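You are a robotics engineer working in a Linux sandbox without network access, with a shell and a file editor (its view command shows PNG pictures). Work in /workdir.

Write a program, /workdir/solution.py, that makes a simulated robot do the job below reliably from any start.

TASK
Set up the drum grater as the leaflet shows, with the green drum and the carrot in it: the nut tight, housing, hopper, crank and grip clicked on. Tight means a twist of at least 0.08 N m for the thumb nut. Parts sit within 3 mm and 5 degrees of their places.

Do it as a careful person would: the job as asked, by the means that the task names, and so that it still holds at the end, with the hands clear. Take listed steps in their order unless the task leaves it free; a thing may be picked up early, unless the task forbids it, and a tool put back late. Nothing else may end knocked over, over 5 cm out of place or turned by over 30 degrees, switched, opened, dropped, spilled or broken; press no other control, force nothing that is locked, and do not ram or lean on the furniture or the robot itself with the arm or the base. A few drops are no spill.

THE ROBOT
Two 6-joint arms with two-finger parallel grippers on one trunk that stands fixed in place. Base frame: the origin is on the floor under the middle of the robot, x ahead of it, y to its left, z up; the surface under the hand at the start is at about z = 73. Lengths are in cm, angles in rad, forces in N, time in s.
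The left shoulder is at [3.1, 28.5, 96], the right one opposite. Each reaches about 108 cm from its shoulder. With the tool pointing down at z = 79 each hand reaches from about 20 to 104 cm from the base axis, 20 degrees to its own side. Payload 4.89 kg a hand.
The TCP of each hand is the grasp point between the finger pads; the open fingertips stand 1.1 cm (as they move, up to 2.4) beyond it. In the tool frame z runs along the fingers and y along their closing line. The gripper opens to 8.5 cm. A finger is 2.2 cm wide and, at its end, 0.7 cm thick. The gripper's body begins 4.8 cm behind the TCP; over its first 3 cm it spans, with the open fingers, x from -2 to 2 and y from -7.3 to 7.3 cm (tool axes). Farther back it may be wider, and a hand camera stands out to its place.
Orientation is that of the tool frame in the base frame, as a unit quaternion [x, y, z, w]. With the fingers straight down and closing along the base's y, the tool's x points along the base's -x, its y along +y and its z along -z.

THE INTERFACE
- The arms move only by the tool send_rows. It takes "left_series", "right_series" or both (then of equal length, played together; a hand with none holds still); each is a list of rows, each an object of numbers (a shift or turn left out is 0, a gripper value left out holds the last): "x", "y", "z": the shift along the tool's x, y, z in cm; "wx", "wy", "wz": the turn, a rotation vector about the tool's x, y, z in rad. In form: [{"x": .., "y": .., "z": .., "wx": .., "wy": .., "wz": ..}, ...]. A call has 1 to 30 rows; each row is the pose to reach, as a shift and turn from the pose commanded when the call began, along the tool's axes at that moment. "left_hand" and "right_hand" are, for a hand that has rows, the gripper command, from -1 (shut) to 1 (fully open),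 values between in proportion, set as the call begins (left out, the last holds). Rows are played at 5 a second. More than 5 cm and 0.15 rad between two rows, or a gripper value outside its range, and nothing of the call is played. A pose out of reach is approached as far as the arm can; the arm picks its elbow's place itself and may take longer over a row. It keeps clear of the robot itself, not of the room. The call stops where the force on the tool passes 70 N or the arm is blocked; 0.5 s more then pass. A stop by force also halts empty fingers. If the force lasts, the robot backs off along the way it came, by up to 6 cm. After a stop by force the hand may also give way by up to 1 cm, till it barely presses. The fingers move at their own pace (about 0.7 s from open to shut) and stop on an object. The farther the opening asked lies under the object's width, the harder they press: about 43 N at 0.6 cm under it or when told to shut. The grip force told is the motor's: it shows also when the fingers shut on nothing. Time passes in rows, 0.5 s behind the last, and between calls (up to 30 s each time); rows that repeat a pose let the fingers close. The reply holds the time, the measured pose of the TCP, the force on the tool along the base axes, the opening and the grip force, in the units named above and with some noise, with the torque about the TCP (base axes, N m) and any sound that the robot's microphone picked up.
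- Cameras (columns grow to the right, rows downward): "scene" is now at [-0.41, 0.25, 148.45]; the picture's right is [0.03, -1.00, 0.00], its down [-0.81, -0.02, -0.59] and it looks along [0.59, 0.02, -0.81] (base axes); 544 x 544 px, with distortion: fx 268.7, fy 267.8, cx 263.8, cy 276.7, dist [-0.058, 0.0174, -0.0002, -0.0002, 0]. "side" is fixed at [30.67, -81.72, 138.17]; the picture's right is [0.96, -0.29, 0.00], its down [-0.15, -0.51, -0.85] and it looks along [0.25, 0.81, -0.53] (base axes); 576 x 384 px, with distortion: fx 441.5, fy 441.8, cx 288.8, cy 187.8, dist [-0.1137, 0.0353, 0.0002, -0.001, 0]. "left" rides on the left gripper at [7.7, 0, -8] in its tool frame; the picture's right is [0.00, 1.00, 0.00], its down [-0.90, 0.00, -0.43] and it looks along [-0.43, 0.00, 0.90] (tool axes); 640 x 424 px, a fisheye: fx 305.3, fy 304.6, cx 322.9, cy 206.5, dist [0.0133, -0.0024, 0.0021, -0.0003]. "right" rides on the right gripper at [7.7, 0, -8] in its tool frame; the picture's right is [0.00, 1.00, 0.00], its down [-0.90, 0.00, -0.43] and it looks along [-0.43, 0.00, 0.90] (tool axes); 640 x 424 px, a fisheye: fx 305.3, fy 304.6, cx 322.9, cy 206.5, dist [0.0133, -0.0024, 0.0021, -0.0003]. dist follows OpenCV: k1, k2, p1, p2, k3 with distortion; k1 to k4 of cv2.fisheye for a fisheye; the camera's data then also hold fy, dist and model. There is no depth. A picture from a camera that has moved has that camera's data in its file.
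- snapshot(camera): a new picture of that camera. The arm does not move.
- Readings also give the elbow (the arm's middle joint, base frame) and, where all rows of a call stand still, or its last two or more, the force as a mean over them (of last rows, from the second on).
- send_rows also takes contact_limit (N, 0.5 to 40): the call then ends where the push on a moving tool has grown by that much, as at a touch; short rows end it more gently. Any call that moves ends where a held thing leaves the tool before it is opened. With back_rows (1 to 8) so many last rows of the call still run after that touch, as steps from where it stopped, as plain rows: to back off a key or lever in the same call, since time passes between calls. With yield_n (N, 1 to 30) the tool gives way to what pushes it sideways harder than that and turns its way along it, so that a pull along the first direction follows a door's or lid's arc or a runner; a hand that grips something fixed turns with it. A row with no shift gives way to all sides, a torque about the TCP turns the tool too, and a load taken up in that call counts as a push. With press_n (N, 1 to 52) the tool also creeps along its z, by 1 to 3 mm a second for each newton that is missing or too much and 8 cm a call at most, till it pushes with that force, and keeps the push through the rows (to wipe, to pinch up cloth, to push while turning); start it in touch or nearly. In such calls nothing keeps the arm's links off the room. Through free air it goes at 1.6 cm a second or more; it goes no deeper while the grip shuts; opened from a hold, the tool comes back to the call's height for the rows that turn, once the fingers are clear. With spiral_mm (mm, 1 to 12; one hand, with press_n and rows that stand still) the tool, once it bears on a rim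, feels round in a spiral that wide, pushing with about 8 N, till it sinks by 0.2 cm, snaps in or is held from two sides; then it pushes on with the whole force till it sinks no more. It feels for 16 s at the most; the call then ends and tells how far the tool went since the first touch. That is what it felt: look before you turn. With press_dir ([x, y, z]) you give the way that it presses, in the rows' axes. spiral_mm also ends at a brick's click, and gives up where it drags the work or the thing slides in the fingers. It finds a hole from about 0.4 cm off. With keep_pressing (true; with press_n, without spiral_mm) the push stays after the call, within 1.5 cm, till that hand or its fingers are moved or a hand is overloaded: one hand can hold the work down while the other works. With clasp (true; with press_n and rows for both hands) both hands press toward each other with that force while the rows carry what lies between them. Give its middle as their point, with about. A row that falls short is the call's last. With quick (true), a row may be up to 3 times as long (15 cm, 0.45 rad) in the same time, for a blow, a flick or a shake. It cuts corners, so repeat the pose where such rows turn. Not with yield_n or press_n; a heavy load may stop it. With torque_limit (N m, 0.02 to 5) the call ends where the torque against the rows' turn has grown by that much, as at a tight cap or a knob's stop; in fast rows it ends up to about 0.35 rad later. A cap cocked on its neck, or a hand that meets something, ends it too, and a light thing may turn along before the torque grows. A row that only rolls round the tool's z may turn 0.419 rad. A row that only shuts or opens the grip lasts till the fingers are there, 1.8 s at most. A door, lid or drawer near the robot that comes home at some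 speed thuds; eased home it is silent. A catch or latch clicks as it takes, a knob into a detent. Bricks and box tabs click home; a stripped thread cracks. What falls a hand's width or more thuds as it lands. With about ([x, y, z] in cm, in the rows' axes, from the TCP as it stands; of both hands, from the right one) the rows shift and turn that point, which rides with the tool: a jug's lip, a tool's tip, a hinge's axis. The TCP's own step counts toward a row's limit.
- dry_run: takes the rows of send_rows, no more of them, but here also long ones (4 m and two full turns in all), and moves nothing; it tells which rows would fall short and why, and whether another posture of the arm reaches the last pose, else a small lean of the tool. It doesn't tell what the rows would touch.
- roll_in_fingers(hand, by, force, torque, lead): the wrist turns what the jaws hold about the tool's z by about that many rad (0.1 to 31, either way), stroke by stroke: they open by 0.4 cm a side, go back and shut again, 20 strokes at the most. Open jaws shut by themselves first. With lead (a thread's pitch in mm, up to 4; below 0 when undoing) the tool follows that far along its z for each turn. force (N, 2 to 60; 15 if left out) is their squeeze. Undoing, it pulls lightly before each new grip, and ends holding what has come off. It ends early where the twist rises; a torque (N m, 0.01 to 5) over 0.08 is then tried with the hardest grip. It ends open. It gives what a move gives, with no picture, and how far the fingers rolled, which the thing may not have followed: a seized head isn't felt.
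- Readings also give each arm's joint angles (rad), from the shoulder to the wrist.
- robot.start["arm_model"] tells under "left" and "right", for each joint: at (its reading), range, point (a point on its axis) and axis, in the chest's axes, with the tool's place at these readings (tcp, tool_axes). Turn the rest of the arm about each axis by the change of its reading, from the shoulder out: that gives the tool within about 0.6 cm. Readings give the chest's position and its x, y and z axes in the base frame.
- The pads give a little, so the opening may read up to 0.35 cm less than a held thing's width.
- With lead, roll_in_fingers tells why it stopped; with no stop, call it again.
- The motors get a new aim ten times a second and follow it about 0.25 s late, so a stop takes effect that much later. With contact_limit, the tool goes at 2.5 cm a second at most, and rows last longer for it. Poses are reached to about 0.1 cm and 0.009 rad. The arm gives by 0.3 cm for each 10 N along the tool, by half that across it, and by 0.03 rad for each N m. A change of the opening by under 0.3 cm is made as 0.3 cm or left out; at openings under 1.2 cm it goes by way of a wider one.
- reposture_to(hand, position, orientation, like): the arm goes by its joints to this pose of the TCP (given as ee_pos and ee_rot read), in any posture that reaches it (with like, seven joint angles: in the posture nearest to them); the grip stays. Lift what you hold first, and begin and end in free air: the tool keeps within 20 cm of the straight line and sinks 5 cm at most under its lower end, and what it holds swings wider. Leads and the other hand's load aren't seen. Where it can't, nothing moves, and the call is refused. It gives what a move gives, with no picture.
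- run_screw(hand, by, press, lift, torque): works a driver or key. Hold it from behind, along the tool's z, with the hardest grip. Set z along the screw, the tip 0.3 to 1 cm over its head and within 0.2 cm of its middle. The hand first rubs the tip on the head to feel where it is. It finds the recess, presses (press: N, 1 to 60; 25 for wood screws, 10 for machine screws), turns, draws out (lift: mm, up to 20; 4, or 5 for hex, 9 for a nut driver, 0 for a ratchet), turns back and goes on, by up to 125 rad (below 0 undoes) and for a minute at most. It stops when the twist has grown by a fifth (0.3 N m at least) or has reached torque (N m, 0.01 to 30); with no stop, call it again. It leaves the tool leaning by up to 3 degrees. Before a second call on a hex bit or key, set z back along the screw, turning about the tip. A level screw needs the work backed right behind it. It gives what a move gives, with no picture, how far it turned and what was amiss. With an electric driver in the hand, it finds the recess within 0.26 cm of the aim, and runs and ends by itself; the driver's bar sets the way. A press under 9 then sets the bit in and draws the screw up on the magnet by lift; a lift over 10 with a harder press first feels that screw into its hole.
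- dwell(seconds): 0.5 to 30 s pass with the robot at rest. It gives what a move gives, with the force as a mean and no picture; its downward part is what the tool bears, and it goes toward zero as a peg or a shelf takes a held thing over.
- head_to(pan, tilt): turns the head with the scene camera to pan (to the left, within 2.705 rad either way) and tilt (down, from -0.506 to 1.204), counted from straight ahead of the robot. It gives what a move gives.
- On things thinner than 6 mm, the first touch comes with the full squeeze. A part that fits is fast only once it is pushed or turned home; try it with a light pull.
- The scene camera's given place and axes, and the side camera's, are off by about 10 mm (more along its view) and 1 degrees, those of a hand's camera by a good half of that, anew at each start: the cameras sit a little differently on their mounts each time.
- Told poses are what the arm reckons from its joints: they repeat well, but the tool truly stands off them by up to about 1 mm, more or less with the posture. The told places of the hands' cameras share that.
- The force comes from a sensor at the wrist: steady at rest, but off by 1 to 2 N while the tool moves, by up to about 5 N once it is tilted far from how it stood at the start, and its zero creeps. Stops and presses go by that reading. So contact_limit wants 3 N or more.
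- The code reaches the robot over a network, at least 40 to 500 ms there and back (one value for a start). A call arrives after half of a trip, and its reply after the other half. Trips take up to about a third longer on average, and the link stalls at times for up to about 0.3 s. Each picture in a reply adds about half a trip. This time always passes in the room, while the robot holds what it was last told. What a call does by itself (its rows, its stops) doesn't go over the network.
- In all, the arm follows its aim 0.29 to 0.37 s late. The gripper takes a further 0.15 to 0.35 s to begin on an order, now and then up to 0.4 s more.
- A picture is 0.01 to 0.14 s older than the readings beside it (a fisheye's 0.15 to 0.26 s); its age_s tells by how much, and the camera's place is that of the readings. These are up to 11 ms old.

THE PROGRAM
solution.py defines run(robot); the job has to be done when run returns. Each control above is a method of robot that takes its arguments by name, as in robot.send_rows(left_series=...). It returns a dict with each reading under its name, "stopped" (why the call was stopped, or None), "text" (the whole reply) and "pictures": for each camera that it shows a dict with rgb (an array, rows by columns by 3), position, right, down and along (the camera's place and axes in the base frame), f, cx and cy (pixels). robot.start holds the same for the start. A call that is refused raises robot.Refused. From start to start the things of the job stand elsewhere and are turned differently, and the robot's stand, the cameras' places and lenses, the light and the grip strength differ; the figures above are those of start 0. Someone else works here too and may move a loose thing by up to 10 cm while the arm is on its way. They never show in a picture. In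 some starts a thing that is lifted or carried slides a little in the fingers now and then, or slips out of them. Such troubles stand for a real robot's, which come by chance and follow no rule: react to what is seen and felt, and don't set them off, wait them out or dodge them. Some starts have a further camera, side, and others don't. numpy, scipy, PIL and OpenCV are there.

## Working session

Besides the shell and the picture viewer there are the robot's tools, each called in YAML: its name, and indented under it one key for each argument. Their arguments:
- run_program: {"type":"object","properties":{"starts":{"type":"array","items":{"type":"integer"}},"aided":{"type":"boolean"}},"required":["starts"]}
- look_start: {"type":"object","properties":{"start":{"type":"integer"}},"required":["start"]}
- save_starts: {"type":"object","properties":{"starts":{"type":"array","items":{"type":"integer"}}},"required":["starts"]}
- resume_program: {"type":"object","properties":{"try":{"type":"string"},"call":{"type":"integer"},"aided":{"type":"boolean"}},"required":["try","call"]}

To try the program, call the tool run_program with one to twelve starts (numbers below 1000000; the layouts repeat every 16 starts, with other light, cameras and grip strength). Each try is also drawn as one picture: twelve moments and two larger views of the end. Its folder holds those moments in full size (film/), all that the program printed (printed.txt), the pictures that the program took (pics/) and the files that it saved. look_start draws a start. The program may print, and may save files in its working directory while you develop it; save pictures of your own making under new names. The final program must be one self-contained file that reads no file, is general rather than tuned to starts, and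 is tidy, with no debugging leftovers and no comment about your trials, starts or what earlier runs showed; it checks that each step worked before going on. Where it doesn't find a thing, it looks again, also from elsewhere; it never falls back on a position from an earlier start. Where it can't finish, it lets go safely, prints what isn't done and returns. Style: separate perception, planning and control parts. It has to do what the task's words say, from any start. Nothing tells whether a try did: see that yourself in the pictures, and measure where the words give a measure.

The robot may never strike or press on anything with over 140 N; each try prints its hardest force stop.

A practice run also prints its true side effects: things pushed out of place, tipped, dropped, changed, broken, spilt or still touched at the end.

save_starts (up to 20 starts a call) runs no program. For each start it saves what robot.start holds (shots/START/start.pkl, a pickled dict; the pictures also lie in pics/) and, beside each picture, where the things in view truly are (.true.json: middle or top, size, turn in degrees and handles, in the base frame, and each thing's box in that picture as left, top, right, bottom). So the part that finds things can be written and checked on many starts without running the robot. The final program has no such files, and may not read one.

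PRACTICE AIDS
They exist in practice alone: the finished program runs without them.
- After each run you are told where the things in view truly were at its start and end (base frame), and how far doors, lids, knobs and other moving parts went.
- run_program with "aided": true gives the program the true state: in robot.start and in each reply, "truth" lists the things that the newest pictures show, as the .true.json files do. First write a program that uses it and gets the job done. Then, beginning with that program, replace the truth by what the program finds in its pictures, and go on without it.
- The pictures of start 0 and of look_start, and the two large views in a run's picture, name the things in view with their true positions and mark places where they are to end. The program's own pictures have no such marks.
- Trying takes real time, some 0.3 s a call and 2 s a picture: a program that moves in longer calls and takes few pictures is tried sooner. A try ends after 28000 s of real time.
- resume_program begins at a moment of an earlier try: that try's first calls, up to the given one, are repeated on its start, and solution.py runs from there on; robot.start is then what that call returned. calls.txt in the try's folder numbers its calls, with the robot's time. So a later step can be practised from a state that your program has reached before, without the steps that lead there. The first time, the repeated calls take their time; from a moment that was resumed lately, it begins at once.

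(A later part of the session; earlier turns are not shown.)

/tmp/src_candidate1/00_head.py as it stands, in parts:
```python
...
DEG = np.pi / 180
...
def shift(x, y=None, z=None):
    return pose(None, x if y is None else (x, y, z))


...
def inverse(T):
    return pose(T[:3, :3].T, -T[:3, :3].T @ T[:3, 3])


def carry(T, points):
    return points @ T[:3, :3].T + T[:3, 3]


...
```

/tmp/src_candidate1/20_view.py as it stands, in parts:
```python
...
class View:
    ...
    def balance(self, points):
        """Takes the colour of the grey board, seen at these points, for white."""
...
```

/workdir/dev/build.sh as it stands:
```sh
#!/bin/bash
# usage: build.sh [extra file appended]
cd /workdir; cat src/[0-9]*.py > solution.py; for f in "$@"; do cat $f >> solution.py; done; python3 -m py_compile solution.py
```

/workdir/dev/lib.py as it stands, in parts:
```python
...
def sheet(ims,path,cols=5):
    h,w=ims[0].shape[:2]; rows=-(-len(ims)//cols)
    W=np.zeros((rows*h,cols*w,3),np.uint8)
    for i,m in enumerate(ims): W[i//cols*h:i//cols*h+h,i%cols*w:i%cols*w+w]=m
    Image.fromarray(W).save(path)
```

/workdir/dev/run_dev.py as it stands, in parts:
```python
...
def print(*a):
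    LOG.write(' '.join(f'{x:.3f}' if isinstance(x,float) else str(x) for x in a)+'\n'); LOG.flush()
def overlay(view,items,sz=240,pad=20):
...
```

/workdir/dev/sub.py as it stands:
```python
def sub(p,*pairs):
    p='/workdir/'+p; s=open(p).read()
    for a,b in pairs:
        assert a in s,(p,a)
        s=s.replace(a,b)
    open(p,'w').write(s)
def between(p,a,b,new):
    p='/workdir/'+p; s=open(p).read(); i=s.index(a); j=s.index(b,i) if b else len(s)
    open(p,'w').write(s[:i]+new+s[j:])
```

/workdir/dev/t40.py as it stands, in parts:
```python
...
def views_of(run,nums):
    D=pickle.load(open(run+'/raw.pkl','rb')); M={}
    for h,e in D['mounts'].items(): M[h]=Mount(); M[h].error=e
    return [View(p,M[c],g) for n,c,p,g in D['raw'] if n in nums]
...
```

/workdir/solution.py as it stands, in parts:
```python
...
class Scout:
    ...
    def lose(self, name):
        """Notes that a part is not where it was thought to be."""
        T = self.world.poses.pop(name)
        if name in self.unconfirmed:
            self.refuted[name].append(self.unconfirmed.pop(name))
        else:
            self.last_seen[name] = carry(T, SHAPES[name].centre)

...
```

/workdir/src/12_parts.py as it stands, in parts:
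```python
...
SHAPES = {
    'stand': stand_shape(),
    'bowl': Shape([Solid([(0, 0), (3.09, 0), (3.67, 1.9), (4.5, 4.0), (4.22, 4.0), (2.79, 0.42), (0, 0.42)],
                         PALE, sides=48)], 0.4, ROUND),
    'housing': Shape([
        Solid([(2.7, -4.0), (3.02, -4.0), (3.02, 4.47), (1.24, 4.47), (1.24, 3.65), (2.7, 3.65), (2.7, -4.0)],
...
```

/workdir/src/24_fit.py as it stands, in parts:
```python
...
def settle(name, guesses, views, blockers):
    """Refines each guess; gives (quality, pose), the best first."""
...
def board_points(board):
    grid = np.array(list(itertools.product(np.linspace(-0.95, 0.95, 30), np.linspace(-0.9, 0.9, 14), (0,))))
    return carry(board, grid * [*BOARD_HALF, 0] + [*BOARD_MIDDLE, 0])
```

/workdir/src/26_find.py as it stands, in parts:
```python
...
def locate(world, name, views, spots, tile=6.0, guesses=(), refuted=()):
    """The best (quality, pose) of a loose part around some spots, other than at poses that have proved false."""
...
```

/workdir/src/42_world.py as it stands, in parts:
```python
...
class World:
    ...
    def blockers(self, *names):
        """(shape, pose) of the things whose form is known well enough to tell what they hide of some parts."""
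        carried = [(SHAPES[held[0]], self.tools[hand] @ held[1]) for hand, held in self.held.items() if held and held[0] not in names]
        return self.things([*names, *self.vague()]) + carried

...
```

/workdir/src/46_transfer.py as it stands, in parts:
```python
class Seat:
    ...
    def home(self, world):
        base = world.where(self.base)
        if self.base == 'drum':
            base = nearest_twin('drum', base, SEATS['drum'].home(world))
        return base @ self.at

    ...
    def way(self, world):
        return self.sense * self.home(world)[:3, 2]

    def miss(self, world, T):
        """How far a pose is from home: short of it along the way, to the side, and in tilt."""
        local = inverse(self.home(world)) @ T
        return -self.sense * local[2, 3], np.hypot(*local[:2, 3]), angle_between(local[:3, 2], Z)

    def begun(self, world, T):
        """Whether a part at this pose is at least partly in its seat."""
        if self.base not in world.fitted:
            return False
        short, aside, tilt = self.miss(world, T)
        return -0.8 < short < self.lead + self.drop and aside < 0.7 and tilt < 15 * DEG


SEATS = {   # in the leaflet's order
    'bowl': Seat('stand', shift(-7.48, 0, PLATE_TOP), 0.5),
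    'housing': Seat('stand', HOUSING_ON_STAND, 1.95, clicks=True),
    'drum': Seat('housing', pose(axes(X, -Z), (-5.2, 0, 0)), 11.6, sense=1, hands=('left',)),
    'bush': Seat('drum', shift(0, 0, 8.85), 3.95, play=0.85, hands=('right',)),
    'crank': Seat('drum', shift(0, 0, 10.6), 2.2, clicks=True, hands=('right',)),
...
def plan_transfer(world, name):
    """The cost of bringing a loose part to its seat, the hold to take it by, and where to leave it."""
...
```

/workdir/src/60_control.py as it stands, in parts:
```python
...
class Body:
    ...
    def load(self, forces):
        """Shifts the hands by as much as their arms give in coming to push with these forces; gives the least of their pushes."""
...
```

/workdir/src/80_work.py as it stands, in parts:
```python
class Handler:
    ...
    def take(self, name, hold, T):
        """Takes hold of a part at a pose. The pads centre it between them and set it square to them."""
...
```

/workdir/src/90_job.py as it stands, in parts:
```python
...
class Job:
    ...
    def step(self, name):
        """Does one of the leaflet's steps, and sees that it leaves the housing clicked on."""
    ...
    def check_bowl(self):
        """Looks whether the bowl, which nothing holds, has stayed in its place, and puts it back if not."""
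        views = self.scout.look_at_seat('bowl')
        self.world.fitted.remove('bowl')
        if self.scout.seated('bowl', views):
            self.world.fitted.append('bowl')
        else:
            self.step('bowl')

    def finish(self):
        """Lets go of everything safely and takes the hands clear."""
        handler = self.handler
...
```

View /workdir/runs/060_start67/film.png

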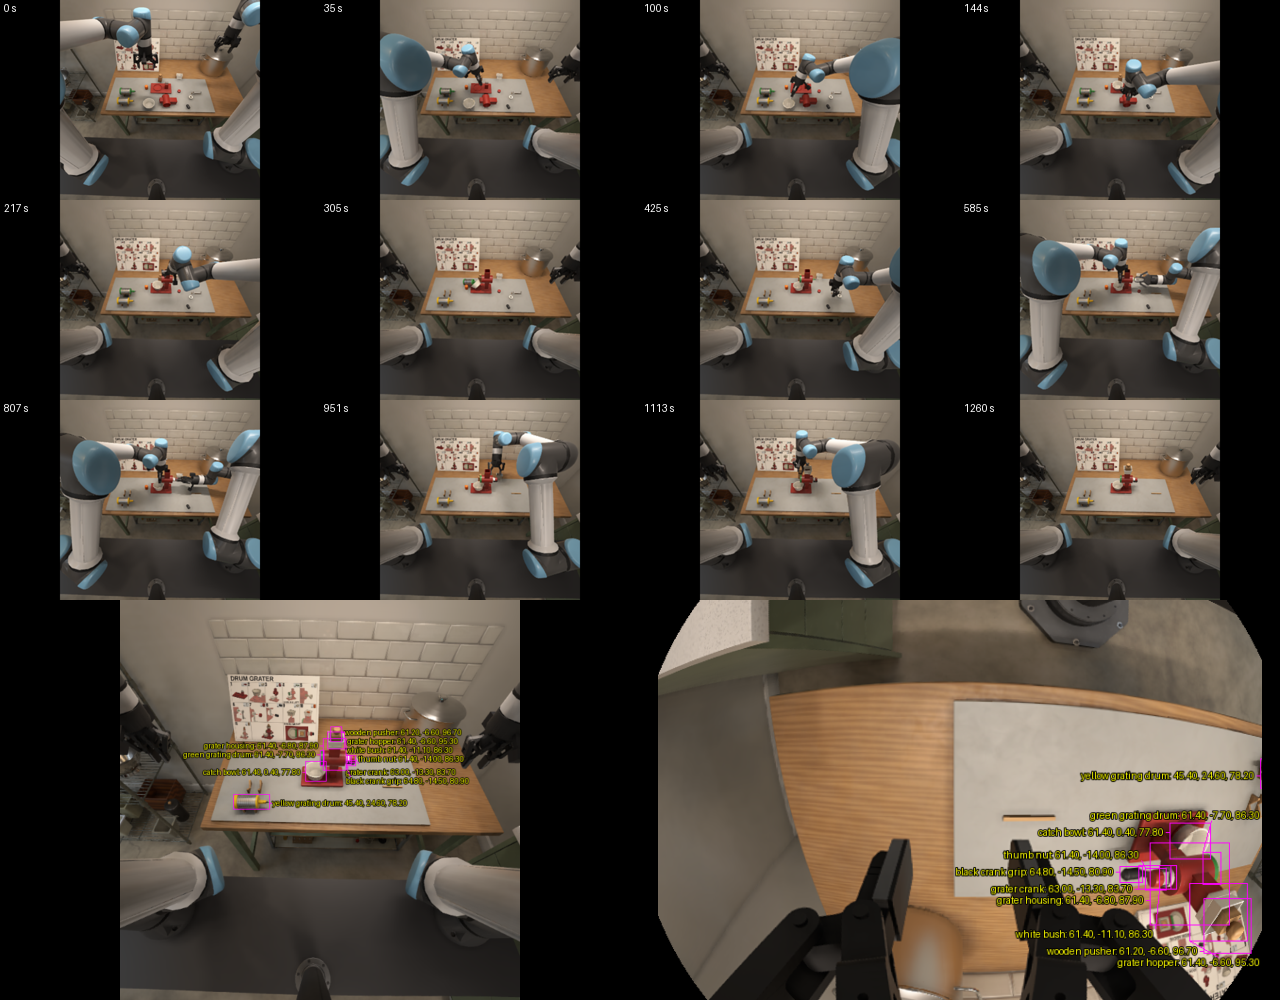

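```bash
cd /workdir; sed -n '/^== check/,/HUNTED bowl/p' runs/060_start67/log.txt | cut -c1-230; dev/build.sh; cp solution.py dev/final_candidate_5.py; python3 /tmp/unused.py 2>&1 | tail -5; awk 'length>135' solution.py | wc -l; grep -n "open(\|pickle\|import" solution.py
```

```text
== check after call 537 real 987 cpu 53
  #538 t1143  r12  F [ 1.4  0.3 -0.6] M [-0.04  0.19  0.01] gap 4.260 P    
  #539 t1147  l15  F [-0.4 -0.3  0.3] M [ 0.05 -0.05  0.02] gap 4.520 P    
  #540 pic left
  #541 t1151  l13  F [ 0.3  0.  -0. ] M [0.04 0.05 0.07] gap 4.520 P    
  #542 pic left
 stand stand im86 q 0.56 moved [ 0.01 -0.03 -0.03] [ 0.   0.  -0.1] at [0.06 0.02 0.02]
 seated bowl im86 q 0.25 moved [0.18 0.01 0.3 ] [ 1.7 -0.1  0. ] at [-7.25  0.12  1.96]
 SEATED bowl False [0.33 0.2  1.69]
== bowl after call 542 real 995 cpu 53
  #543 t1153  l5 left_hand=-0.53 F [ 0.5  0.  -0.2] M [0.06 0.06 0.05] gap 2.050 P [-12.85   3.3   11.14]   
  #544 t1154  l2  F [0.5 0.5 0.1] M [-0.01  0.08  0.03] gap 2.010 P    
  #545 t1157  l9 contact_limit=8 F [0.2 0.1 0.2] M [0.04 0.04 0.04] gap 2.010 P [-10.66   3.1    6.6 ]   
  #546 t1160  l10 yield_n=2 left_hand=-1.0 F [ 0.2 -0.2  2.3] M [-0.08 -0.12 -0.01] gap 0.340 P [-10.65   3.03   6.97]   
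  #547 t1162  l3  F [ 0.2 -0.1  2.3] M [-0.09 -0.12 -0.01] gap 0.340 P    
  #548 t1163  l8 contact_limit=5 F [0.5 0.1 1.4] M [-0.05 -0.1   0.03] gap 0.340 P [-10.71   3.09   6.94]  stopped in row 5 (left hand): TOUCH 
 advanced bowl short 0.535
  #549 t1165  l4  F [-2.3  1.6  4.5] M [-0.07 -0.13  0.05] gap 0.340 P [-10.68   3.05   6.93]   
  #550 t1166  l4  F [-2.1  1.4  5.4] M [-0.08 -0.13  0.02] gap 0.340 P [-10.68   3.05   6.9 ]   
  #551 t1168  l4  F [-0.4 -1.  10. ] M [-0.24 -0.11 -0.06] gap 0.340 P [-10.69   3.09   6.82]   
  #552 t1185  l3 press_n=8.3 press_dir=[0.27 0.38 0.89] spiral_mm=4 F [1.2 1.3 7. ] M [-0.1  -0.06  0.02] gap 0.340 P [-10.68   3.19   6.82]   {'the left tool went since the first touch': [0.1, -0.01, -0.03]}
      ['the left tool went since the first touch: [0.1, -0.01, -0.03]']
 slid in bowl False short 0.489
  #553 t1187  l7 contact_limit=12 F [ 0.4  0.6 -0.7] M [-0.02  0.03 -0.01] gap 0.340 P [-10.62   3.11   8.5 ]   
bowl: the bowl did not go into its seat
== rec553 after call 553 real 1036 cpu 54
  #554 t1188  l3  F [ 0.5  0.8 -0.7] M [-0.04  0.05 -0.02] gap 0.340 P    
  #555 t1202  l15  F [-0.1 -0.1  0.1] M [ 0.04 -0.01  0.04] gap 0.000 P   stopped in row 8 (left hand): the held thing left the tool 
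bowl: stopped in row 8 (left hand): the held thing left the tool; the commanded pose is now the measured one
== rec555 after call 555 real 1057 cpu 65
  #556 t1203  l3  F [-0.1 -0.2 -0.1] M [ 0.06 -0.02  0.05] gap 0.000 P    
  #557 t1205  l2 left_hand=-0.67 F [ 0.2 -0.1 -0.2] M [0.06 0.02 0.04] gap 1.410 P [-20.8    1.93  15.01]   
  #558 t1207  l5  F [ 0.2 -0.3 -0.9] M [ 0.09 -0.01  0.05] gap 1.410 P    
  #559 t1210  l10  F [ 0.1 -0.7  0.8] M [ 0.09 -0.03 -0.  ] gap 1.410 P    
  #560 pic left
  #561 t1211  l4  F [-0.4 -0.2  0.8] M [ 0.03 -0.12  0.01] gap 1.410 P [-14.52  -7.08  16.9 ]   
  #562 pic left
  #563 t1213  l4  F [ 0.4 -0.7  0.7] M [ 0.1  -0.01  0.01] gap 1.410 P [-20.49   3.91  16.87]   
  #564 pic left
 HUNTED bowl [-22.135   3.961   0.096] [ 0.001 -0.     1.   ]
default never overridden hides margin
no docstring _mask_gripper 6
no docstring _clearance 14
long lines []
['ROUND = 24   # a turned part looks the same after any turn; this many of them are tried', '    """Something went otherwise than planned; the step may be tried again."""']
0
12:import copy
13:import functools
14:import itertools
15:import re
17:import cv2
18:import numpy as np
19:from scipy.sparse.csgraph import dijkstra
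20:from scipy.spatial import cKDTree
21:from scipy.spatial.transform import Rotation
```

```bash
cd /workdir; export OPENBLAS_NUM_THREADS=1; cat > dev/t43.py <<'EOF'
exec(open('/workdir/dev/t40.py').read().split("if __name__")[0])
run='runs/060_start67'; w=load(run+'/ck_check.pkl'); w.fitted.remove('bowl'); H=w.poses.pop('bowl'); vs=views_of(run,[540,542]); seat=SEATS['bowl']
for v in vs: v.balance(board_points(w.board))
in_seat = [shift(-seat.way(w) * d) @ seat.home(w) for d in np.linspace(0, seat.lead + seat.drop, 4)]
ims=[]
for fit,T in [settle('bowl',in_seat,vs,w.blockers('bowl'))[0], locate(w,'bowl',vs,[H[:2,3]],6.0,guesses=in_seat)]:
    print(fit,carry(inverse(w.board),T[:3,3]),np.array(seat.miss(w,T))*[1,1,1/DEG],seat.begun(w,T))
    ims+=[overlay(v,[(SHAPES['bowl'],T)],400,30) for v in vs]
w.poses['bowl']=T; t=time.time(); cost,take,leave=plan_transfer(w,'bowl'); print('plan',cost,take and take.hand,leave,time.time()-t)
sheet(ims,'/tmp/m.png',4)
EOF
timeout 200 python3 dev/t43.py
```

```text
0.3098249163516559 [-7.166  0.143  2.055] [0.398 0.281 2.691] True
0.7239097495755413 [-6.476 -1.131  2.127] [0.466 1.522 9.89 ] False
plan 0.34181212260914123 right seat 0.23355531692504883
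```

View /tmp/m.png

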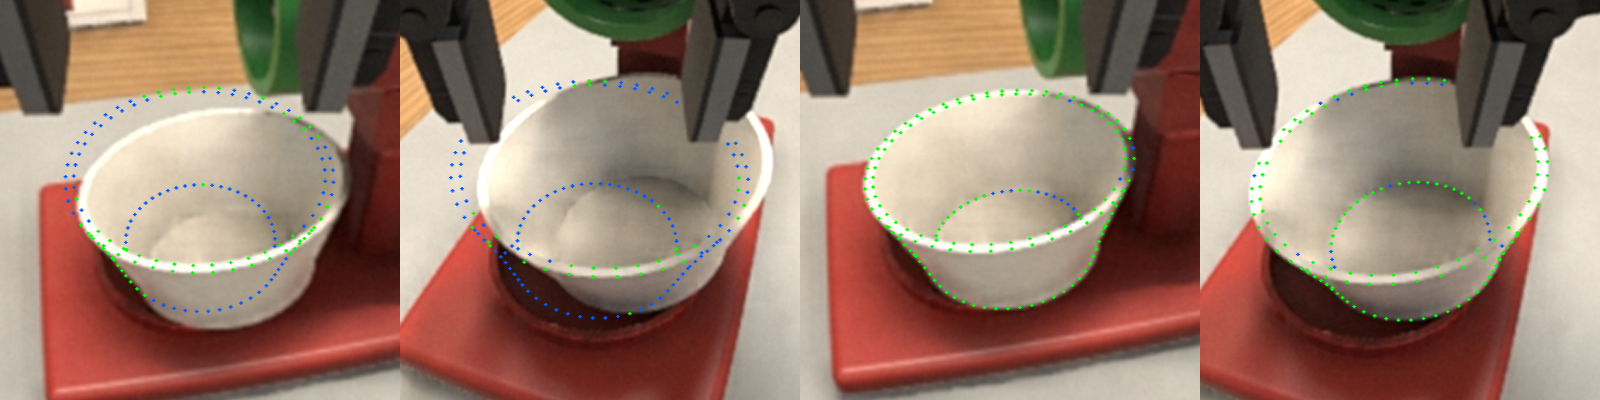

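```bash
cd /workdir; cat > /tmp/e.py <<'EOF'
exec(open('/workdir/dev/sub.py').read())
sub('src/90_job.py',
("""            self.world.fitted.append('bowl')
        else:
            self.step('bowl')
""","""            self.world.fitted.append('bowl')
            return
        if 'bowl' in self.world.poses:
            self.scout.lose('bowl')
        self.step('bowl')
"""))
EOF
python3 /tmp/e.py; dev/build.sh; cp solution.py dev/final_candidate_5.py; tail -62 solution.py | head -30
```

```text
    def secure_housing(self):
        if self.body.popped and 'housing' in self.world.fitted and not any(self.world.held.values()):
            self.fitter.refit_housing()

    def recover(self, name, afresh):
        """Sorts out what became of a part after a setback. To begin afresh, it is set down and the stand is looked at."""
        world, handler, scout = self.world, self.handler, self.scout
        left_in_seat = handler.leave_in_seat(name)
        handler.release_drum()
        hand = world.holder(name)
        if hand and (not handler.look_over(hand) or afresh) and world.held[hand]:
            handler.put_aside(hand)
        if afresh:
            scout.check_stand()
        if left_in_seat:
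            scout.seated(name, scout.look_at_seat(name))

    def check_bowl(self):
        """Looks whether the bowl, which nothing holds, has stayed in its place, and puts it back if not."""
        views = self.scout.look_at_seat('bowl')
        self.world.fitted.remove('bowl')
        if self.scout.seated('bowl', views):
            self.world.fitted.append('bowl')
            return
        if 'bowl' in self.world.poses:
            self.scout.lose('bowl')
        self.step('bowl')

    def finish(self):
```

run_program:
  starts: [77,78,79,80,81,82]

```text
start 77: the program ran to its end; ended at 1069 s after 472 calls; force stops 0; side effects: none; picture: runs/061_start77/film.png
truly, at the start (base frame, cm): catch bowl middle [56.6, 11.8, 76.2], turned -5.0 degrees; green grating drum middle [69.9, 24.6, 78.2], turned 104.0 degrees; white bush middle [74.7, -43.5, 75.0], turned -18.0 degrees; carrot piece middle [94.3, 31.3, 74.4], turned 84.0 degrees; wooden pusher middle [96.9, 6.2, 76.4], turned 108.0 degrees; grater housing middle [81.3, 14.1, 77.0], turned 96.0 degrees; grater crank middle [71.9, -33.1, 76.4], turned -90.0 degrees; thumb nut middle [54.0, 1.2, 75.1], turned 73.0 degrees; black crank grip middle [76.5, -25.9, 75.3], turned 156.0 degrees; grater hopper middle [87.5, -7.4, 76.0], turned -109.0 degrees; yellow grating drum middle [60.4, 24.6, 78.2], turned 166.0 degrees; grey parts board middle [71.9, -2.0, 74.9], turned -90.0 degrees; grater stand middle [76.4, -2.5, 78.6], turned -90.0 degrees
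truly, at the end (base frame, cm): catch bowl middle [76.5, 0.4, 77.8], turned -29.0 degrees; green grating drum middle [76.4, -7.7, 86.3], turned 0.0 degrees; white bush middle [76.4, -11.1, 86.3], turned 98.0 degrees; carrot piece middle [76.6, -6.5, 90.7], turned -146.0 degrees; wooden pusher middle [76.5, -6.6, 96.7], turned 90.0 degrees; grater housing middle [76.4, -6.8, 88.0], turned -90.0 degrees; grater crank middle [76.4, -13.4, 83.2], turned 179.0 degrees; thumb nut middle [76.4, -14.1, 86.3], turned 0.0 degrees; black crank grip middle [76.4, -14.5, 79.9], turned 0.0 degrees; grater hopper middle [76.4, -6.5, 95.3], turned -90.0 degrees; yellow grating drum middle [60.4, 24.6, 78.2], turned 172.0 degrees; dish brush middle [15.0, -69.8, 93.0], turned 180.0 degrees
grip: the grip was moved
The grater is set up.

start 78: the program ran to its end; ended at 1015 s after 458 calls; force stops 0; side effects: none; picture: runs/061_start78/film.png
truly, at the start (base frame, cm): catch bowl middle [52.2, -0.7, 76.2], turned -179.0 degrees; green grating drum middle [64.9, 24.6, 78.2], turned 120.0 degrees; white bush middle [80.4, 11.9, 75.0], turned -179.0 degrees; carrot piece middle [86.6, -1.5, 74.8], turned -112.0 degrees; wooden pusher middle [57.0, 13.6, 78.4], turned 81.0 degrees; grater housing middle [88.3, -21.8, 76.4], turned 65.0 degrees; grater crank middle [66.9, -33.1, 76.4], turned -90.0 degrees; thumb nut middle [50.0, -13.3, 75.1], turned 6.0 degrees; black crank grip middle [71.4, -17.8, 75.3], turned -92.0 degrees; grater hopper middle [78.5, -39.4, 76.0], turned 41.0 degrees; yellow grating drum middle [55.4, 24.6, 78.2], turned 170.0 degrees; grater stand middle [71.4, -2.5, 78.6], turned -90.0 degrees; grey parts board middle [66.9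, -2.0, 74.9], turned -90.0 degrees; grater leaflet middle [103.8, 15.8, 86.3], turned -94.0 degrees
truly, at the end (base frame, cm): catch bowl middle [71.5, 0.4, 77.8], turned 164.0 degrees; green grating drum middle [71.4, -7.7, 86.3], turned -164.0 degrees; white bush middle [71.4, -11.0, 86.3], turned 0.0 degrees; carrot piece middle [71.5, -6.6, 90.7], turned -103.0 degrees; wooden pusher middle [71.5, -6.6, 96.7], turned 90.0 degrees; grater housing middle [71.4, -6.8, 88.0], turned -90.0 degrees; grater crank middle [71.4, -13.3, 83.2], turned 1.0 degrees; thumb nut middle [71.4, -14.1, 86.3], turned 180.0 degrees; black crank grip middle [71.4, -14.5, 79.9], turned -180.0 degrees; grater hopper middle [71.4, -6.5, 95.3], turned 90.0 degrees; yellow grating drum middle [55.4, 24.6, 78.2], turned 173.0 degrees
The grater is set up.

start 79: the program ran to its end; ended at 928 s after 456 calls; force stops 0; side effects: none; picture: runs/061_start79/film.png
truly, at the start (base frame, cm): catch bowl middle [49.7, 11.6, 76.2], turned 88.0 degrees; green grating drum middle [54.9, 29.6, 78.2], turned 113.0 degrees; white bush middle [68.2, -16.1, 75.0], turned -150.0 degrees; carrot piece middle [42.5, 2.5, 76.0], turned 120.0 degrees; wooden pusher middle [72.8, 31.2, 78.4], turned 16.0 degrees; grater housing middle [68.2, -33.2, 77.0], turned 87.0 degrees; grater crank middle [56.9, -28.1, 76.4], turned -90.0 degrees; thumb nut middle [64.0, -25.7, 75.1], turned 53.0 degrees; black crank grip middle [49.8, -6.2, 75.3], turned 80.0 degrees; grater hopper middle [77.7, -7.6, 75.4], turned -110.0 degrees; grater leaflet middle [93.5, 21.0, 86.3], turned -92.0 degrees; yellow grating drum middle [45.4, 29.6, 78.2], turned 168.0 degrees; stock pot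 lid middle [90.4, -50.0, 94.4], turned -78.0 degrees; stock pot middle [90.4, -50.0, 82.6], turned -78.0 degrees; grater stand middle [61.4, 2.5, 78.6], turned -90.0 degrees
truly, at the end (base frame, cm): catch bowl middle [61.4, 5.5, 77.8], turned 83.0 degrees; green grating drum middle [61.4, -2.7, 86.3], turned -127.0 degrees; white bush middle [61.4, -6.1, 86.3], turned 180.0 degrees; carrot piece middle [61.2, -1.6, 90.7], turned 81.0 degrees; wooden pusher middle [61.3, -1.6, 96.7], turned 0.0 degrees; grater housing middle [61.4, -1.8, 88.0], turned -90.0 degrees; grater crank middle [61.5, -8.4, 83.2], turned -1.0 degrees; thumb nut middle [61.4, -9.1, 86.3], turned 0.0 degrees; black crank grip middle [61.5, -9.5, 79.9], turned 0.0 degrees; grater hopper middle [61.4, -1.6, 95.3], turned -90.0 degrees; yellow grating drum middle [45.4, 29.6, 78.2], turned 171.0 degrees
crank: the crank has slid in the fingers
grip: the grip has slid in the fingers
The grater is set up.

start 80: the program ran to its end; ended at 969 s after 466 calls; force stops 0; side effects: none; picture: runs/061_start80/film.png
truly, at the start (base frame, cm): catch bowl middle [50.6, 2.4, 76.2], turned -76.0 degrees; green grating drum middle [59.9, 29.6, 78.2], turned 115.0 degrees; white bush middle [43.0, 13.4, 74.3], turned -90.0 degrees; carrot piece middle [78.4, 16.6, 76.0], turned 140.0 degrees; wooden pusher middle [85.4, 26.5, 74.6], turned -107.0 degrees; grater housing middle [74.1, -22.9, 77.0], turned 135.0 degrees; grater crank middle [61.9, -28.1, 76.4], turned -90.0 degrees; thumb nut middle [53.7, 16.4, 75.1], turned 59.0 degrees; black crank grip middle [75.2, -36.8, 75.3], turned 151.0 degrees; grater hopper middle [54.4, -32.5, 76.0], turned -125.0 degrees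; yellow grating drum middle [50.4, 29.6, 78.2], turned 168.0 degrees; grater stand middle [66.4, 2.5, 78.6], turned -90.0 degrees; grey parts board middle [61.9, 3.0, 74.9], turned -90.0 degrees; stock pot lid middle [95.4, -50.0, 94.4], turned -78.0 degrees; grater leaflet middle [100.0, 18.4, 86.3], turned -90.0 degrees; stock pot middle [95.4, -50.0, 82.6], turned -78.0 degrees
truly, at the end (base frame, cm): catch bowl middle [66.5, 5.5, 77.8], turned -90.0 degrees; green grating drum middle [66.4, -2.7, 86.3], turned -93.0 degrees; white bush middle [66.4, -6.1, 86.4], turned 0.0 degrees; carrot piece middle [66.4, -1.6, 90.7], turned 128.0 degrees; wooden pusher middle [66.3, -1.5, 96.7], turned 180.0 degrees; grater housing middle [66.4, -1.8, 88.0], turned -90.0 degrees; grater crank middle [66.5, -8.4, 83.2], turned -6.0 degrees; thumb nut middle [66.4, -9.1, 86.3], turned -1.0 degrees; black crank grip middle [66.6, -9.6, 79.9], turned 10.0 degrees; grater hopper middle [66.4, -1.6, 95.3], turned -90.0 degrees; yellow grating drum middle [50.4, 29.6, 78.2], turned 172.0 degrees
housing: the housing has slid in the fingers
The grater is set up.

start 81: the program ran to its end; ended at 860 s after 417 calls; force stops 0; side effects: none; picture: runs/061_start81/film.png
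truly, at the start (base frame, cm): catch bowl middle [38.6, 14.6, 76.2], turned -55.0 degrees; green grating drum middle [49.9, 29.6, 78.2], turned 107.0 degrees; white bush middle [53.0, -35.8, 75.0], turned 154.0 degrees; carrot piece middle [65.2, 38.8, 76.0], turned 52.0 degrees; wooden pusher middle [40.4, 4.3, 78.4], turned 62.0 degrees; grater housing middle [67.5, -8.3, 77.0], turned -145.0 degrees; grater crank middle [51.9, -28.1, 76.4], turned -90.0 degrees; thumb nut middle [71.8, 1.3, 73.9], turned -11.0 degrees; black crank grip middle [35.4, -18.8, 75.3], turned 102.0 degrees; grater hopper middle [52.2, -19.5, 76.0], turned 93.0 degrees; grater stand middle [56.4, 2.5, 78.6], turned -90.0 degrees; grey parts board middle [51.9, 3.0, 74.9], turned -90.0 degrees; yellow grating drum middle [40.4, 29.6, 78.2], turned 169.0 degrees; grater leaflet middle [87.5, 24.5, 86.3], turned -92.0 degrees
truly, at the end (base frame, cm): catch bowl middle [56.5, 5.5, 77.8], turned -65.0 degrees; green grating drum middle [56.4, -2.7, 86.3], turned 178.0 degrees; white bush middle [56.4, -6.1, 86.3], turned -57.0 degrees; carrot piece middle [56.5, -1.5, 90.7], turned 18.0 degrees; wooden pusher middle [56.5, -1.6, 96.7], turned 90.0 degrees; grater housing middle [56.4, -1.8, 88.0], turned -90.0 degrees; grater crank middle [56.5, -8.4, 83.2], turned 2.0 degrees; thumb nut middle [56.4, -9.1, 86.3], turned 0.0 degrees; black crank grip middle [56.6, -9.5, 79.9], turned 0.0 degrees; grater hopper middle [56.4, -1.6, 95.3], turned 90.0 degrees; yellow grating drum middle [40.4, 29.6, 78.2], turned 172.0 degrees
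The grater is set up.

start 82: the program ran to its end; ended at 1055 s after 485 calls; force stops 0; side effects: none; picture: runs/061_start82/film.png
truly, at the start (base frame, cm): catch bowl middle [77.8, 25.6, 76.2], turned 122.0 degrees; green grating drum middle [59.9, 29.6, 78.2], turned 104.0 degrees; white bush middle [48.0, 4.3, 75.0], turned -32.0 degrees; carrot piece middle [68.1, 36.9, 76.0], turned 63.0 degrees; wooden pusher middle [76.2, 38.2, 78.4], turned -36.0 degrees; grater housing middle [72.0, -21.2, 77.0], turned -107.0 degrees; grater crank middle [61.9, -28.1, 76.4], turned -90.0 degrees; thumb nut middle [81.6, -5.2, 73.9], turned -145.0 degrees; black crank grip middle [47.9, -10.4, 75.3], turned 170.0 degrees; grater hopper middle [54.3, -31.8, 76.0], turned 54.0 degrees; yellow grating drum middle [50.4, 29.6, 78.2], turned 167.0 degrees; stock pot lid middle [95.4, -50.0, 94.4], turned -78.0 degrees; stock pot middle [95.4, -50.0, 82.6], turned -78.0 degrees; grater stand middle [66.4, 2.5, 78.6], turned -90.0 degrees; grey parts board middle [61.9, 3.0, 74.9], turned -90.0 degrees
truly, at the end (base frame, cm): catch bowl middle [66.4, 5.4, 77.8], turned 109.0 degrees; green grating drum middle [66.4, -2.7, 86.3], turned 10.0 degrees; white bush middle [66.4, -6.1, 86.3], turned 180.0 degrees; carrot piece middle [66.6, -1.6, 90.7], turned 35.0 degrees; wooden pusher middle [66.5, -1.6, 96.7], turned -90.0 degrees; grater housing middle [66.4, -1.8, 87.9], turned -90.0 degrees; grater crank middle [66.5, -8.4, 83.2], turned 0.0 degrees; thumb nut middle [66.4, -9.1, 86.3], turned 180.0 degrees; black crank grip middle [66.6, -9.5, 79.9], turned -180.0 degrees; grater hopper middle [66.4, -1.6, 95.3], turned 90.0 degrees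; yellow grating drum middle [50.4, 29.6, 78.2], turned 171.0 degrees
pusher: stopped in row 4 (left hand): the held thing left the tool; the commanded pose is now the measured one
The grater is set up.
```

View /workdir/runs/061_start82/film.png

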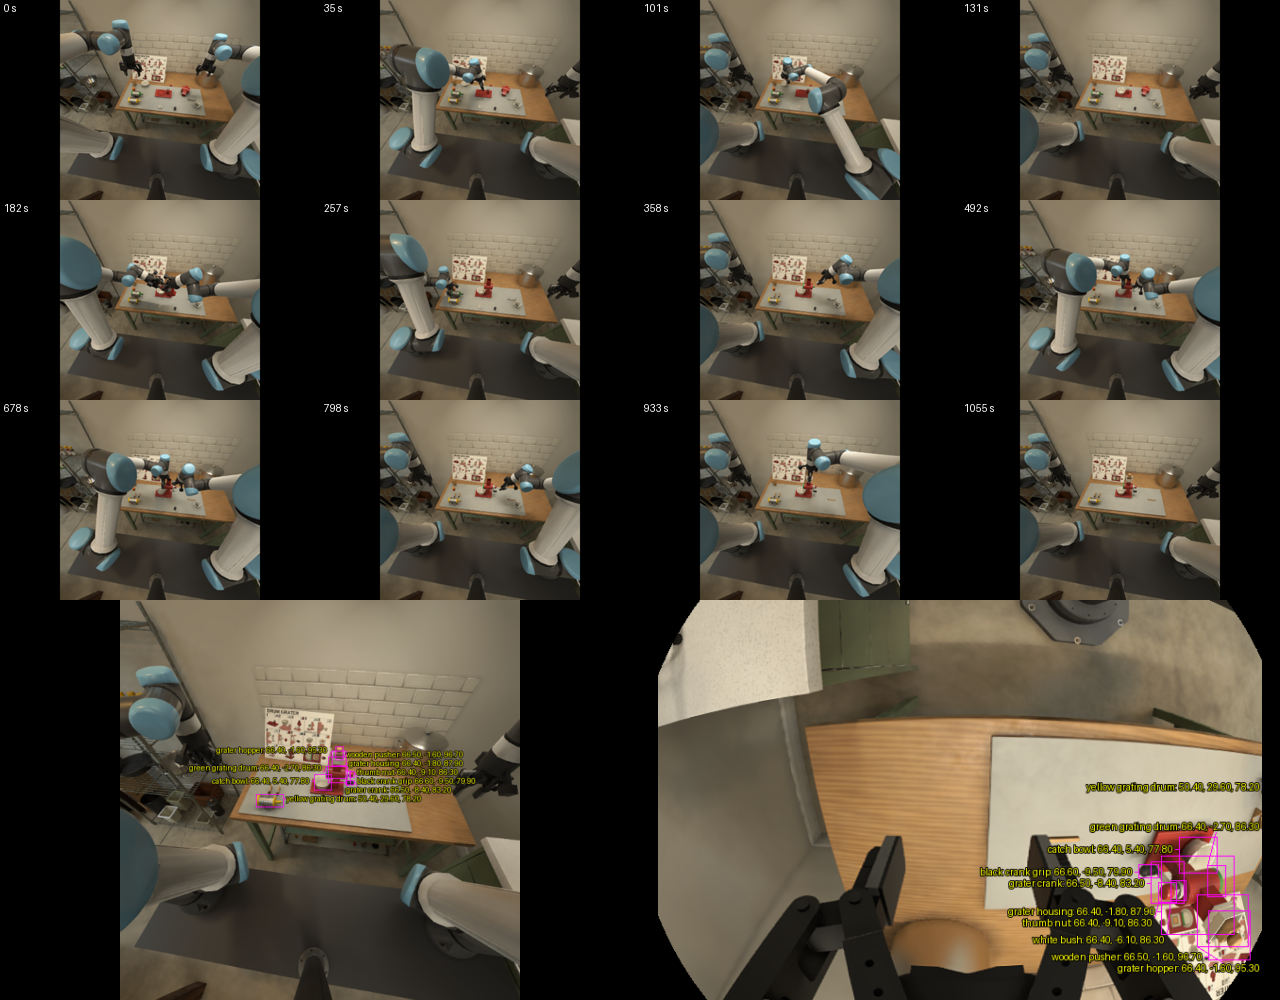

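```bash
cd /workdir; cmp solution.py dev/final_candidate_5.py && echo same
```

```text
same
```

run_program:
  starts: [149,83,84,86,87,91]

```text
start 149: the program ran to its end; ended at 1585 s after 705 calls; force stops 0; side effects: none; picture: runs/062_start149/film.png
truly, at the start (base frame, cm): catch bowl middle [58.3, 2.3, 76.2], turned -72.0 degrees; green grating drum middle [49.7, 20.9, 78.2], turned 163.0 degrees; white bush middle [87.8, -23.9, 75.0], turned -22.0 degrees; carrot piece middle [48.6, 32.4, 76.0], turned -82.0 degrees; wooden pusher middle [57.7, 22.2, 78.4], turned 170.0 degrees; grater housing middle [91.8, 7.4, 76.8], turned 91.0 degrees; grater crank middle [91.9, -18.5, 76.4], turned -45.0 degrees; thumb nut middle [82.6, -15.2, 75.1], turned 166.0 degrees; black crank grip middle [87.2, -4.4, 75.3], turned -104.0 degrees; grater hopper middle [97.0, -14.4, 76.0], turned 144.0 degrees; grater leaflet middle [79.1, 43.3, 86.3], turned -49.0 degrees; yellow grating drum middle [43.0, 14.2, 78.2], turned -145.0 degrees; grater stand middle [73.5, 6.3, 78.6], turned -45.0 degrees; grey parts board middle [69.9, 3.5, 74.9], turned -45.0 degrees
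truly, at the end (base frame, cm): catch bowl middle [71.4, 8.5, 77.8], turned 155.0 degrees; green grating drum middle [77.1, 2.7, 86.3], turned -135.0 degrees; white bush middle [79.5, 0.3, 86.3], turned -135.0 degrees; carrot piece middle [48.6, 32.4, 76.0], turned -82.0 degrees; wooden pusher middle [57.7, 22.2, 78.4], turned 170.0 degrees; grater housing middle [76.5, 3.3, 88.0], turned -45.0 degrees; grater crank middle [81.2, -1.1, 83.2], turned 45.0 degrees; thumb nut middle [81.6, -1.8, 86.3], turned 45.0 degrees; black crank grip middle [80.8, -2.3, 75.3], turned -105.0 degrees; grater hopper middle [97.0, -14.4, 76.0], turned 144.0 degrees; yellow grating drum middle [43.0, 14.2, 78.2], turned -142.0 degrees; grater leaflet middle [79.1, 43.3, 86.3], turned -49.0 degrees
bowl: the bowl has slid in the fingers
bush: the bush has slid in the fingers
bush: the bush has slid in the fingers
bush: the bush has slid in the fingers
crank: the crank has slid in the fingers
grip: the grip was moved
grip: the grip was moved
grip: there is no way to take the grip
grip: there is no way to take the grip
grip: there is no way to take the grip
grip: there is no way to take the grip
grip: there is no way to take the grip
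grip: there is no way to take the grip
grip: there is no way to take the grip
grip: there is no way to take the grip
grip: there is no way to take the grip
grip: there is no way to take the grip
grip: there is no way to take the grip
grip: there is no way to take the grip
Stopped: the grip could not be fitted.
Not done: grip, hopper, carrot, pusher.

start 83: the program ran to its end; ended at 862 s after 427 calls; force stops 0; side effects: none; picture: runs/062_start83/film.png
truly, at the start (base frame, cm): catch bowl middle [43.8, 6.9, 76.2], turned 33.0 degrees; green grating drum middle [54.9, 24.6, 78.2], turned 113.0 degrees; white bush middle [52.1, -27.2, 75.0], turned -88.0 degrees; carrot piece middle [61.4, 10.2, 76.0], turned -144.0 degrees; wooden pusher middle [70.8, -1.7, 78.4], turned 75.0 degrees; grater housing middle [47.1, -8.0, 77.0], turned 5.0 degrees; grater crank middle [56.9, -33.1, 76.4], turned -90.0 degrees; thumb nut middle [58.6, -18.1, 75.1], turned 31.0 degrees; black crank grip middle [43.1, -23.7, 75.3], turned -158.0 degrees; grater hopper middle [76.3, -19.9, 75.6], turned 82.0 degrees; grater stand middle [61.4, -2.5, 78.6], turned -90.0 degrees; yellow grating drum middle [45.4, 24.6, 78.2], turned 167.0 degrees; grey parts board middle [56.9, -2.0, 74.9], turned -90.0 degrees; stock pot lid middle [90.4, -55.0, 94.4], turned -78.0 degrees; stock pot middle [90.4, -55.0, 82.6], turned -78.0 degrees; grater leaflet middle [94.8, 20.5, 86.3], turned -91.0 degrees
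truly, at the end (base frame, cm): catch bowl middle [61.4, 0.4, 77.8], turned 10.0 degrees; green grating drum middle [61.4, -7.7, 86.3], turned -146.0 degrees; white bush middle [61.4, -11.1, 86.3], turned 180.0 degrees; carrot piece middle [61.3, -6.5, 90.7], turned -146.0 degrees; wooden pusher middle [61.3, -6.6, 96.7], turned 90.0 degrees; grater housing middle [61.4, -6.8, 88.0], turned -90.0 degrees; grater crank middle [61.4, -13.3, 83.2], turned -179.0 degrees; thumb nut middle [61.4, -14.1, 86.3], turned 0.0 degrees; black crank grip middle [61.3, -14.5, 79.9], turned 180.0 degrees; grater hopper middle [61.4, -6.5, 95.3], turned 90.0 degrees; yellow grating drum middle [45.4, 24.6, 78.2], turned 171.0 degrees
grip: the grip was moved
grip: the grip was moved
The grater is set up.

start 84: the program ran to its end; ended at 1109 s after 436 calls; force stops 0; side effects: none; picture: runs/062_start84/film.png
truly, at the start (base frame, cm): catch bowl middle [44.3, 12.9, 76.2], turned 137.0 degrees; green grating drum middle [54.9, 29.6, 78.2], turned 104.0 degrees; white bush middle [64.0, 19.6, 75.0], turned -120.0 degrees; carrot piece middle [72.0, 4.1, 76.0], turned 32.0 degrees; wooden pusher middle [65.6, 25.3, 78.4], turned 126.0 degrees; grater housing middle [48.6, -2.3, 77.0], turned -118.0 degrees; grater crank middle [56.9, -28.1, 76.4], turned -90.0 degrees; thumb nut middle [49.3, -17.5, 75.1], turned 139.0 degrees; black crank grip middle [41.6, -4.2, 75.3], turned -85.0 degrees; grater hopper middle [62.1, -37.5, 76.0], turned -8.0 degrees; yellow grating drum middle [45.4, 29.6, 78.2], turned 165.0 degrees; grater stand middle [61.4, 2.5, 78.6], turned -90.0 degrees; grey parts board middle [56.9, 3.0, 74.9], turned -90.0 degrees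; stock pot lid middle [90.4, -50.0, 94.4], turned -78.0 degrees; grater leaflet middle [89.2, 18.5, 86.3], turned -83.0 degrees; stock pot middle [90.4, -50.0, 82.6], turned -78.0 degrees
truly, at the end (base frame, cm): catch bowl middle [61.4, 5.4, 77.8], turned 129.0 degrees; green grating drum middle [61.4, -2.8, 86.3], turned 4.0 degrees; white bush middle [61.4, -6.1, 86.3], turned -17.0 degrees; carrot piece middle [61.4, -1.5, 90.7], turned 15.0 degrees; wooden pusher middle [61.3, -1.5, 96.7], turned 90.0 degrees; grater housing middle [61.4, -1.8, 88.0], turned -90.0 degrees; grater crank middle [61.6, -8.4, 83.2], turned 1.0 degrees; thumb nut middle [61.5, -9.1, 86.3], turned -179.0 degrees; black crank grip middle [61.8, -9.5, 79.9], turned -177.0 degrees; grater hopper middle [61.4, -1.6, 95.3], turned 0.0 degrees; yellow grating drum middle [45.4, 29.6, 78.2], turned 172.0 degrees
nut: the nut was moved
The grater is set up.

start 86: the program ran to its end; ended at 1064 s after 460 calls; force stops 0; side effects: none; picture: runs/062_start86/film.png
truly, at the start (base frame, cm): catch bowl middle [84.0, -14.3, 76.2], turned -106.0 degrees; green grating drum middle [64.9, 19.6, 78.2], turned 101.0 degrees; white bush middle [67.0, -46.3, 75.0], turned -167.0 degrees; carrot piece middle [88.9, -4.8, 74.4], turned -89.0 degrees; wooden pusher middle [84.6, 3.0, 78.4], turned 6.0 degrees; grater housing middle [59.4, -10.4, 77.0], turned -66.0 degrees; grater crank middle [66.9, -38.1, 76.4], turned -90.0 degrees; thumb nut middle [51.7, -2.6, 75.1], turned -101.0 degrees; black crank grip middle [59.9, -36.6, 75.3], turned -79.0 degrees; grater hopper middle [70.8, -22.7, 76.0], turned 125.0 degrees; yellow grating drum middle [55.4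, 19.6, 78.2], turned 162.0 degrees; grey parts board middle [66.9, -7.0, 74.9], turned -90.0 degrees; grater stand middle [71.4, -7.5, 78.6], turned -90.0 degrees
truly, at the end (base frame, cm): catch bowl middle [71.4, -4.6, 77.8], turned -124.0 degrees; green grating drum middle [71.4, -12.8, 86.3], turned 113.0 degrees; white bush middle [71.4, -16.1, 86.3], turned -180.0 degrees; carrot piece middle [71.4, -11.6, 90.7], turned -171.0 degrees; wooden pusher middle [71.5, -11.6, 96.7], turned 0.0 degrees; grater housing middle [71.4, -11.8, 88.0], turned -90.0 degrees; grater crank middle [71.5, -18.4, 83.2], turned 0.0 degrees; thumb nut middle [71.4, -19.1, 86.3], turned 180.0 degrees; black crank grip middle [71.7, -19.5, 79.9], turned -176.0 degrees; grater hopper middle [71.4, -11.6, 95.3], turned 90.0 degrees; yellow grating drum middle [55.4, 19.6, 78.2], turned 170.0 degrees
crank: the crank has slid in the fingers
The grater is set up.

start 87: the program ran to its end; ended at 1069 s after 469 calls; force stops 0; side effects: none; picture: runs/062_start87/film.png
truly, at the start (base frame, cm): catch bowl middle [66.0, 14.7, 76.2], turned 113.0 degrees; green grating drum middle [54.9, 24.6, 78.2], turned 104.0 degrees; white bush middle [59.0, -42.2, 75.0], turned -18.0 degrees; carrot piece middle [52.2, 0.8, 76.0], turned 64.0 degrees; wooden pusher middle [69.2, 33.7, 78.4], turned 157.0 degrees; grater housing middle [60.3, -21.3, 77.0], turned 150.0 degrees; grater crank middle [56.9, -33.1, 76.4], turned -90.0 degrees; thumb nut middle [70.0, -8.1, 75.1], turned -117.0 degrees; black crank grip middle [41.7, 2.0, 75.3], turned -91.0 degrees; grater hopper middle [41.9, -36.0, 76.0], turned -91.0 degrees; yellow grating drum middle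 [45.4, 24.6, 78.2], turned 166.0 degrees; grater stand middle [61.4, -2.5, 78.6], turned -90.0 degrees; grey parts board middle [56.9, -2.0, 74.9], turned -90.0 degrees; grater leaflet middle [91.4, 19.1, 86.3], turned -91.0 degrees
truly, at the end (base frame, cm): catch bowl middle [61.4, 0.5, 77.8], turned 101.0 degrees; green grating drum middle [61.4, -7.7, 86.3], turned -177.0 degrees; white bush middle [61.4, -11.1, 86.3], turned 0.0 degrees; carrot piece middle [61.2, -6.6, 90.7], turned 83.0 degrees; wooden pusher middle [61.3, -6.6, 96.7], turned 90.0 degrees; grater housing middle [61.4, -6.8, 88.0], turned -91.0 degrees; grater crank middle [61.4, -13.4, 83.2], turned 0.0 degrees; thumb nut middle [61.3, -14.1, 86.3], turned 179.0 degrees; black crank grip middle [61.4, -14.5, 79.9], turned -1.0 degrees; grater hopper middle [61.4, -6.6, 95.3], turned -90.0 degrees; yellow grating drum middle [45.4, 24.6, 78.2], turned 172.0 degrees
bush: the fingers missed the bush
bush: the bush was moved
The grater is set up.

start 91: the program ran to its end; ended at 1190 s after 489 calls; force stops 0; side effects: none; picture: runs/062_start91/film.png
truly, at the start (base frame, cm): catch bowl middle [81.4, 32.6, 76.2], turned -134.0 degrees; green grating drum middle [69.9, 29.6, 78.2], turned 118.0 degrees; white bush middle [56.6, -7.6, 75.0], turned 94.0 degrees; carrot piece middle [95.0, -2.7, 74.4], turned 88.0 degrees; wooden pusher middle [72.1, 17.4, 78.4], turned -45.0 degrees; grater housing middle [90.8, -8.9, 76.8], turned 119.0 degrees; grater crank middle [71.9, -28.1, 76.4], turned -90.0 degrees; thumb nut middle [64.9, -33.1, 75.1], turned 143.0 degrees; black crank grip middle [64.8, -27.1, 75.3], turned 71.0 degrees; grater hopper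 middle [87.6, -27.8, 76.0], turned -174.0 degrees; yellow grating drum middle [60.4, 29.6, 78.2], turned 169.0 degrees; grater stand middle [76.4, 2.5, 78.6], turned -90.0 degrees; grey parts board middle [71.9, 3.0, 74.9], turned -90.0 degrees; grater leaflet middle [105.6, 26.7, 86.3], turned -93.0 degrees; stock pot lid middle [105.4, -50.0, 94.4], turned -78.0 degrees
truly, at the end (base frame, cm): catch bowl middle [76.4, 5.4, 77.8], turned -158.0 degrees; green grating drum middle [76.4, -2.7, 86.3], turned 23.0 degrees; white bush middle [76.4, -6.1, 86.3], turned 0.0 degrees; carrot piece middle [76.6, -1.6, 90.7], turned 128.0 degrees; wooden pusher middle [76.5, -1.5, 96.7], turned -90.0 degrees; grater housing middle [76.4, -1.8, 88.0], turned -90.0 degrees; grater crank middle [76.5, -8.3, 83.2], turned 2.0 degrees; thumb nut middle [76.4, -9.1, 86.3], turned 0.0 degrees; black crank grip middle [76.5, -9.5, 79.9], turned -1.0 degrees; grater hopper middle [76.4, -1.6, 95.3], turned 180.0 degrees; yellow grating drum middle [60.4, 29.6, 78.2], turned 172.0 degrees; dish brush middle [15.0, -64.8, 93.0], turned 180.0 degrees
housing: the housing could not be lifted
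crank: the crank has slid in the fingers
The grater is set up.
```

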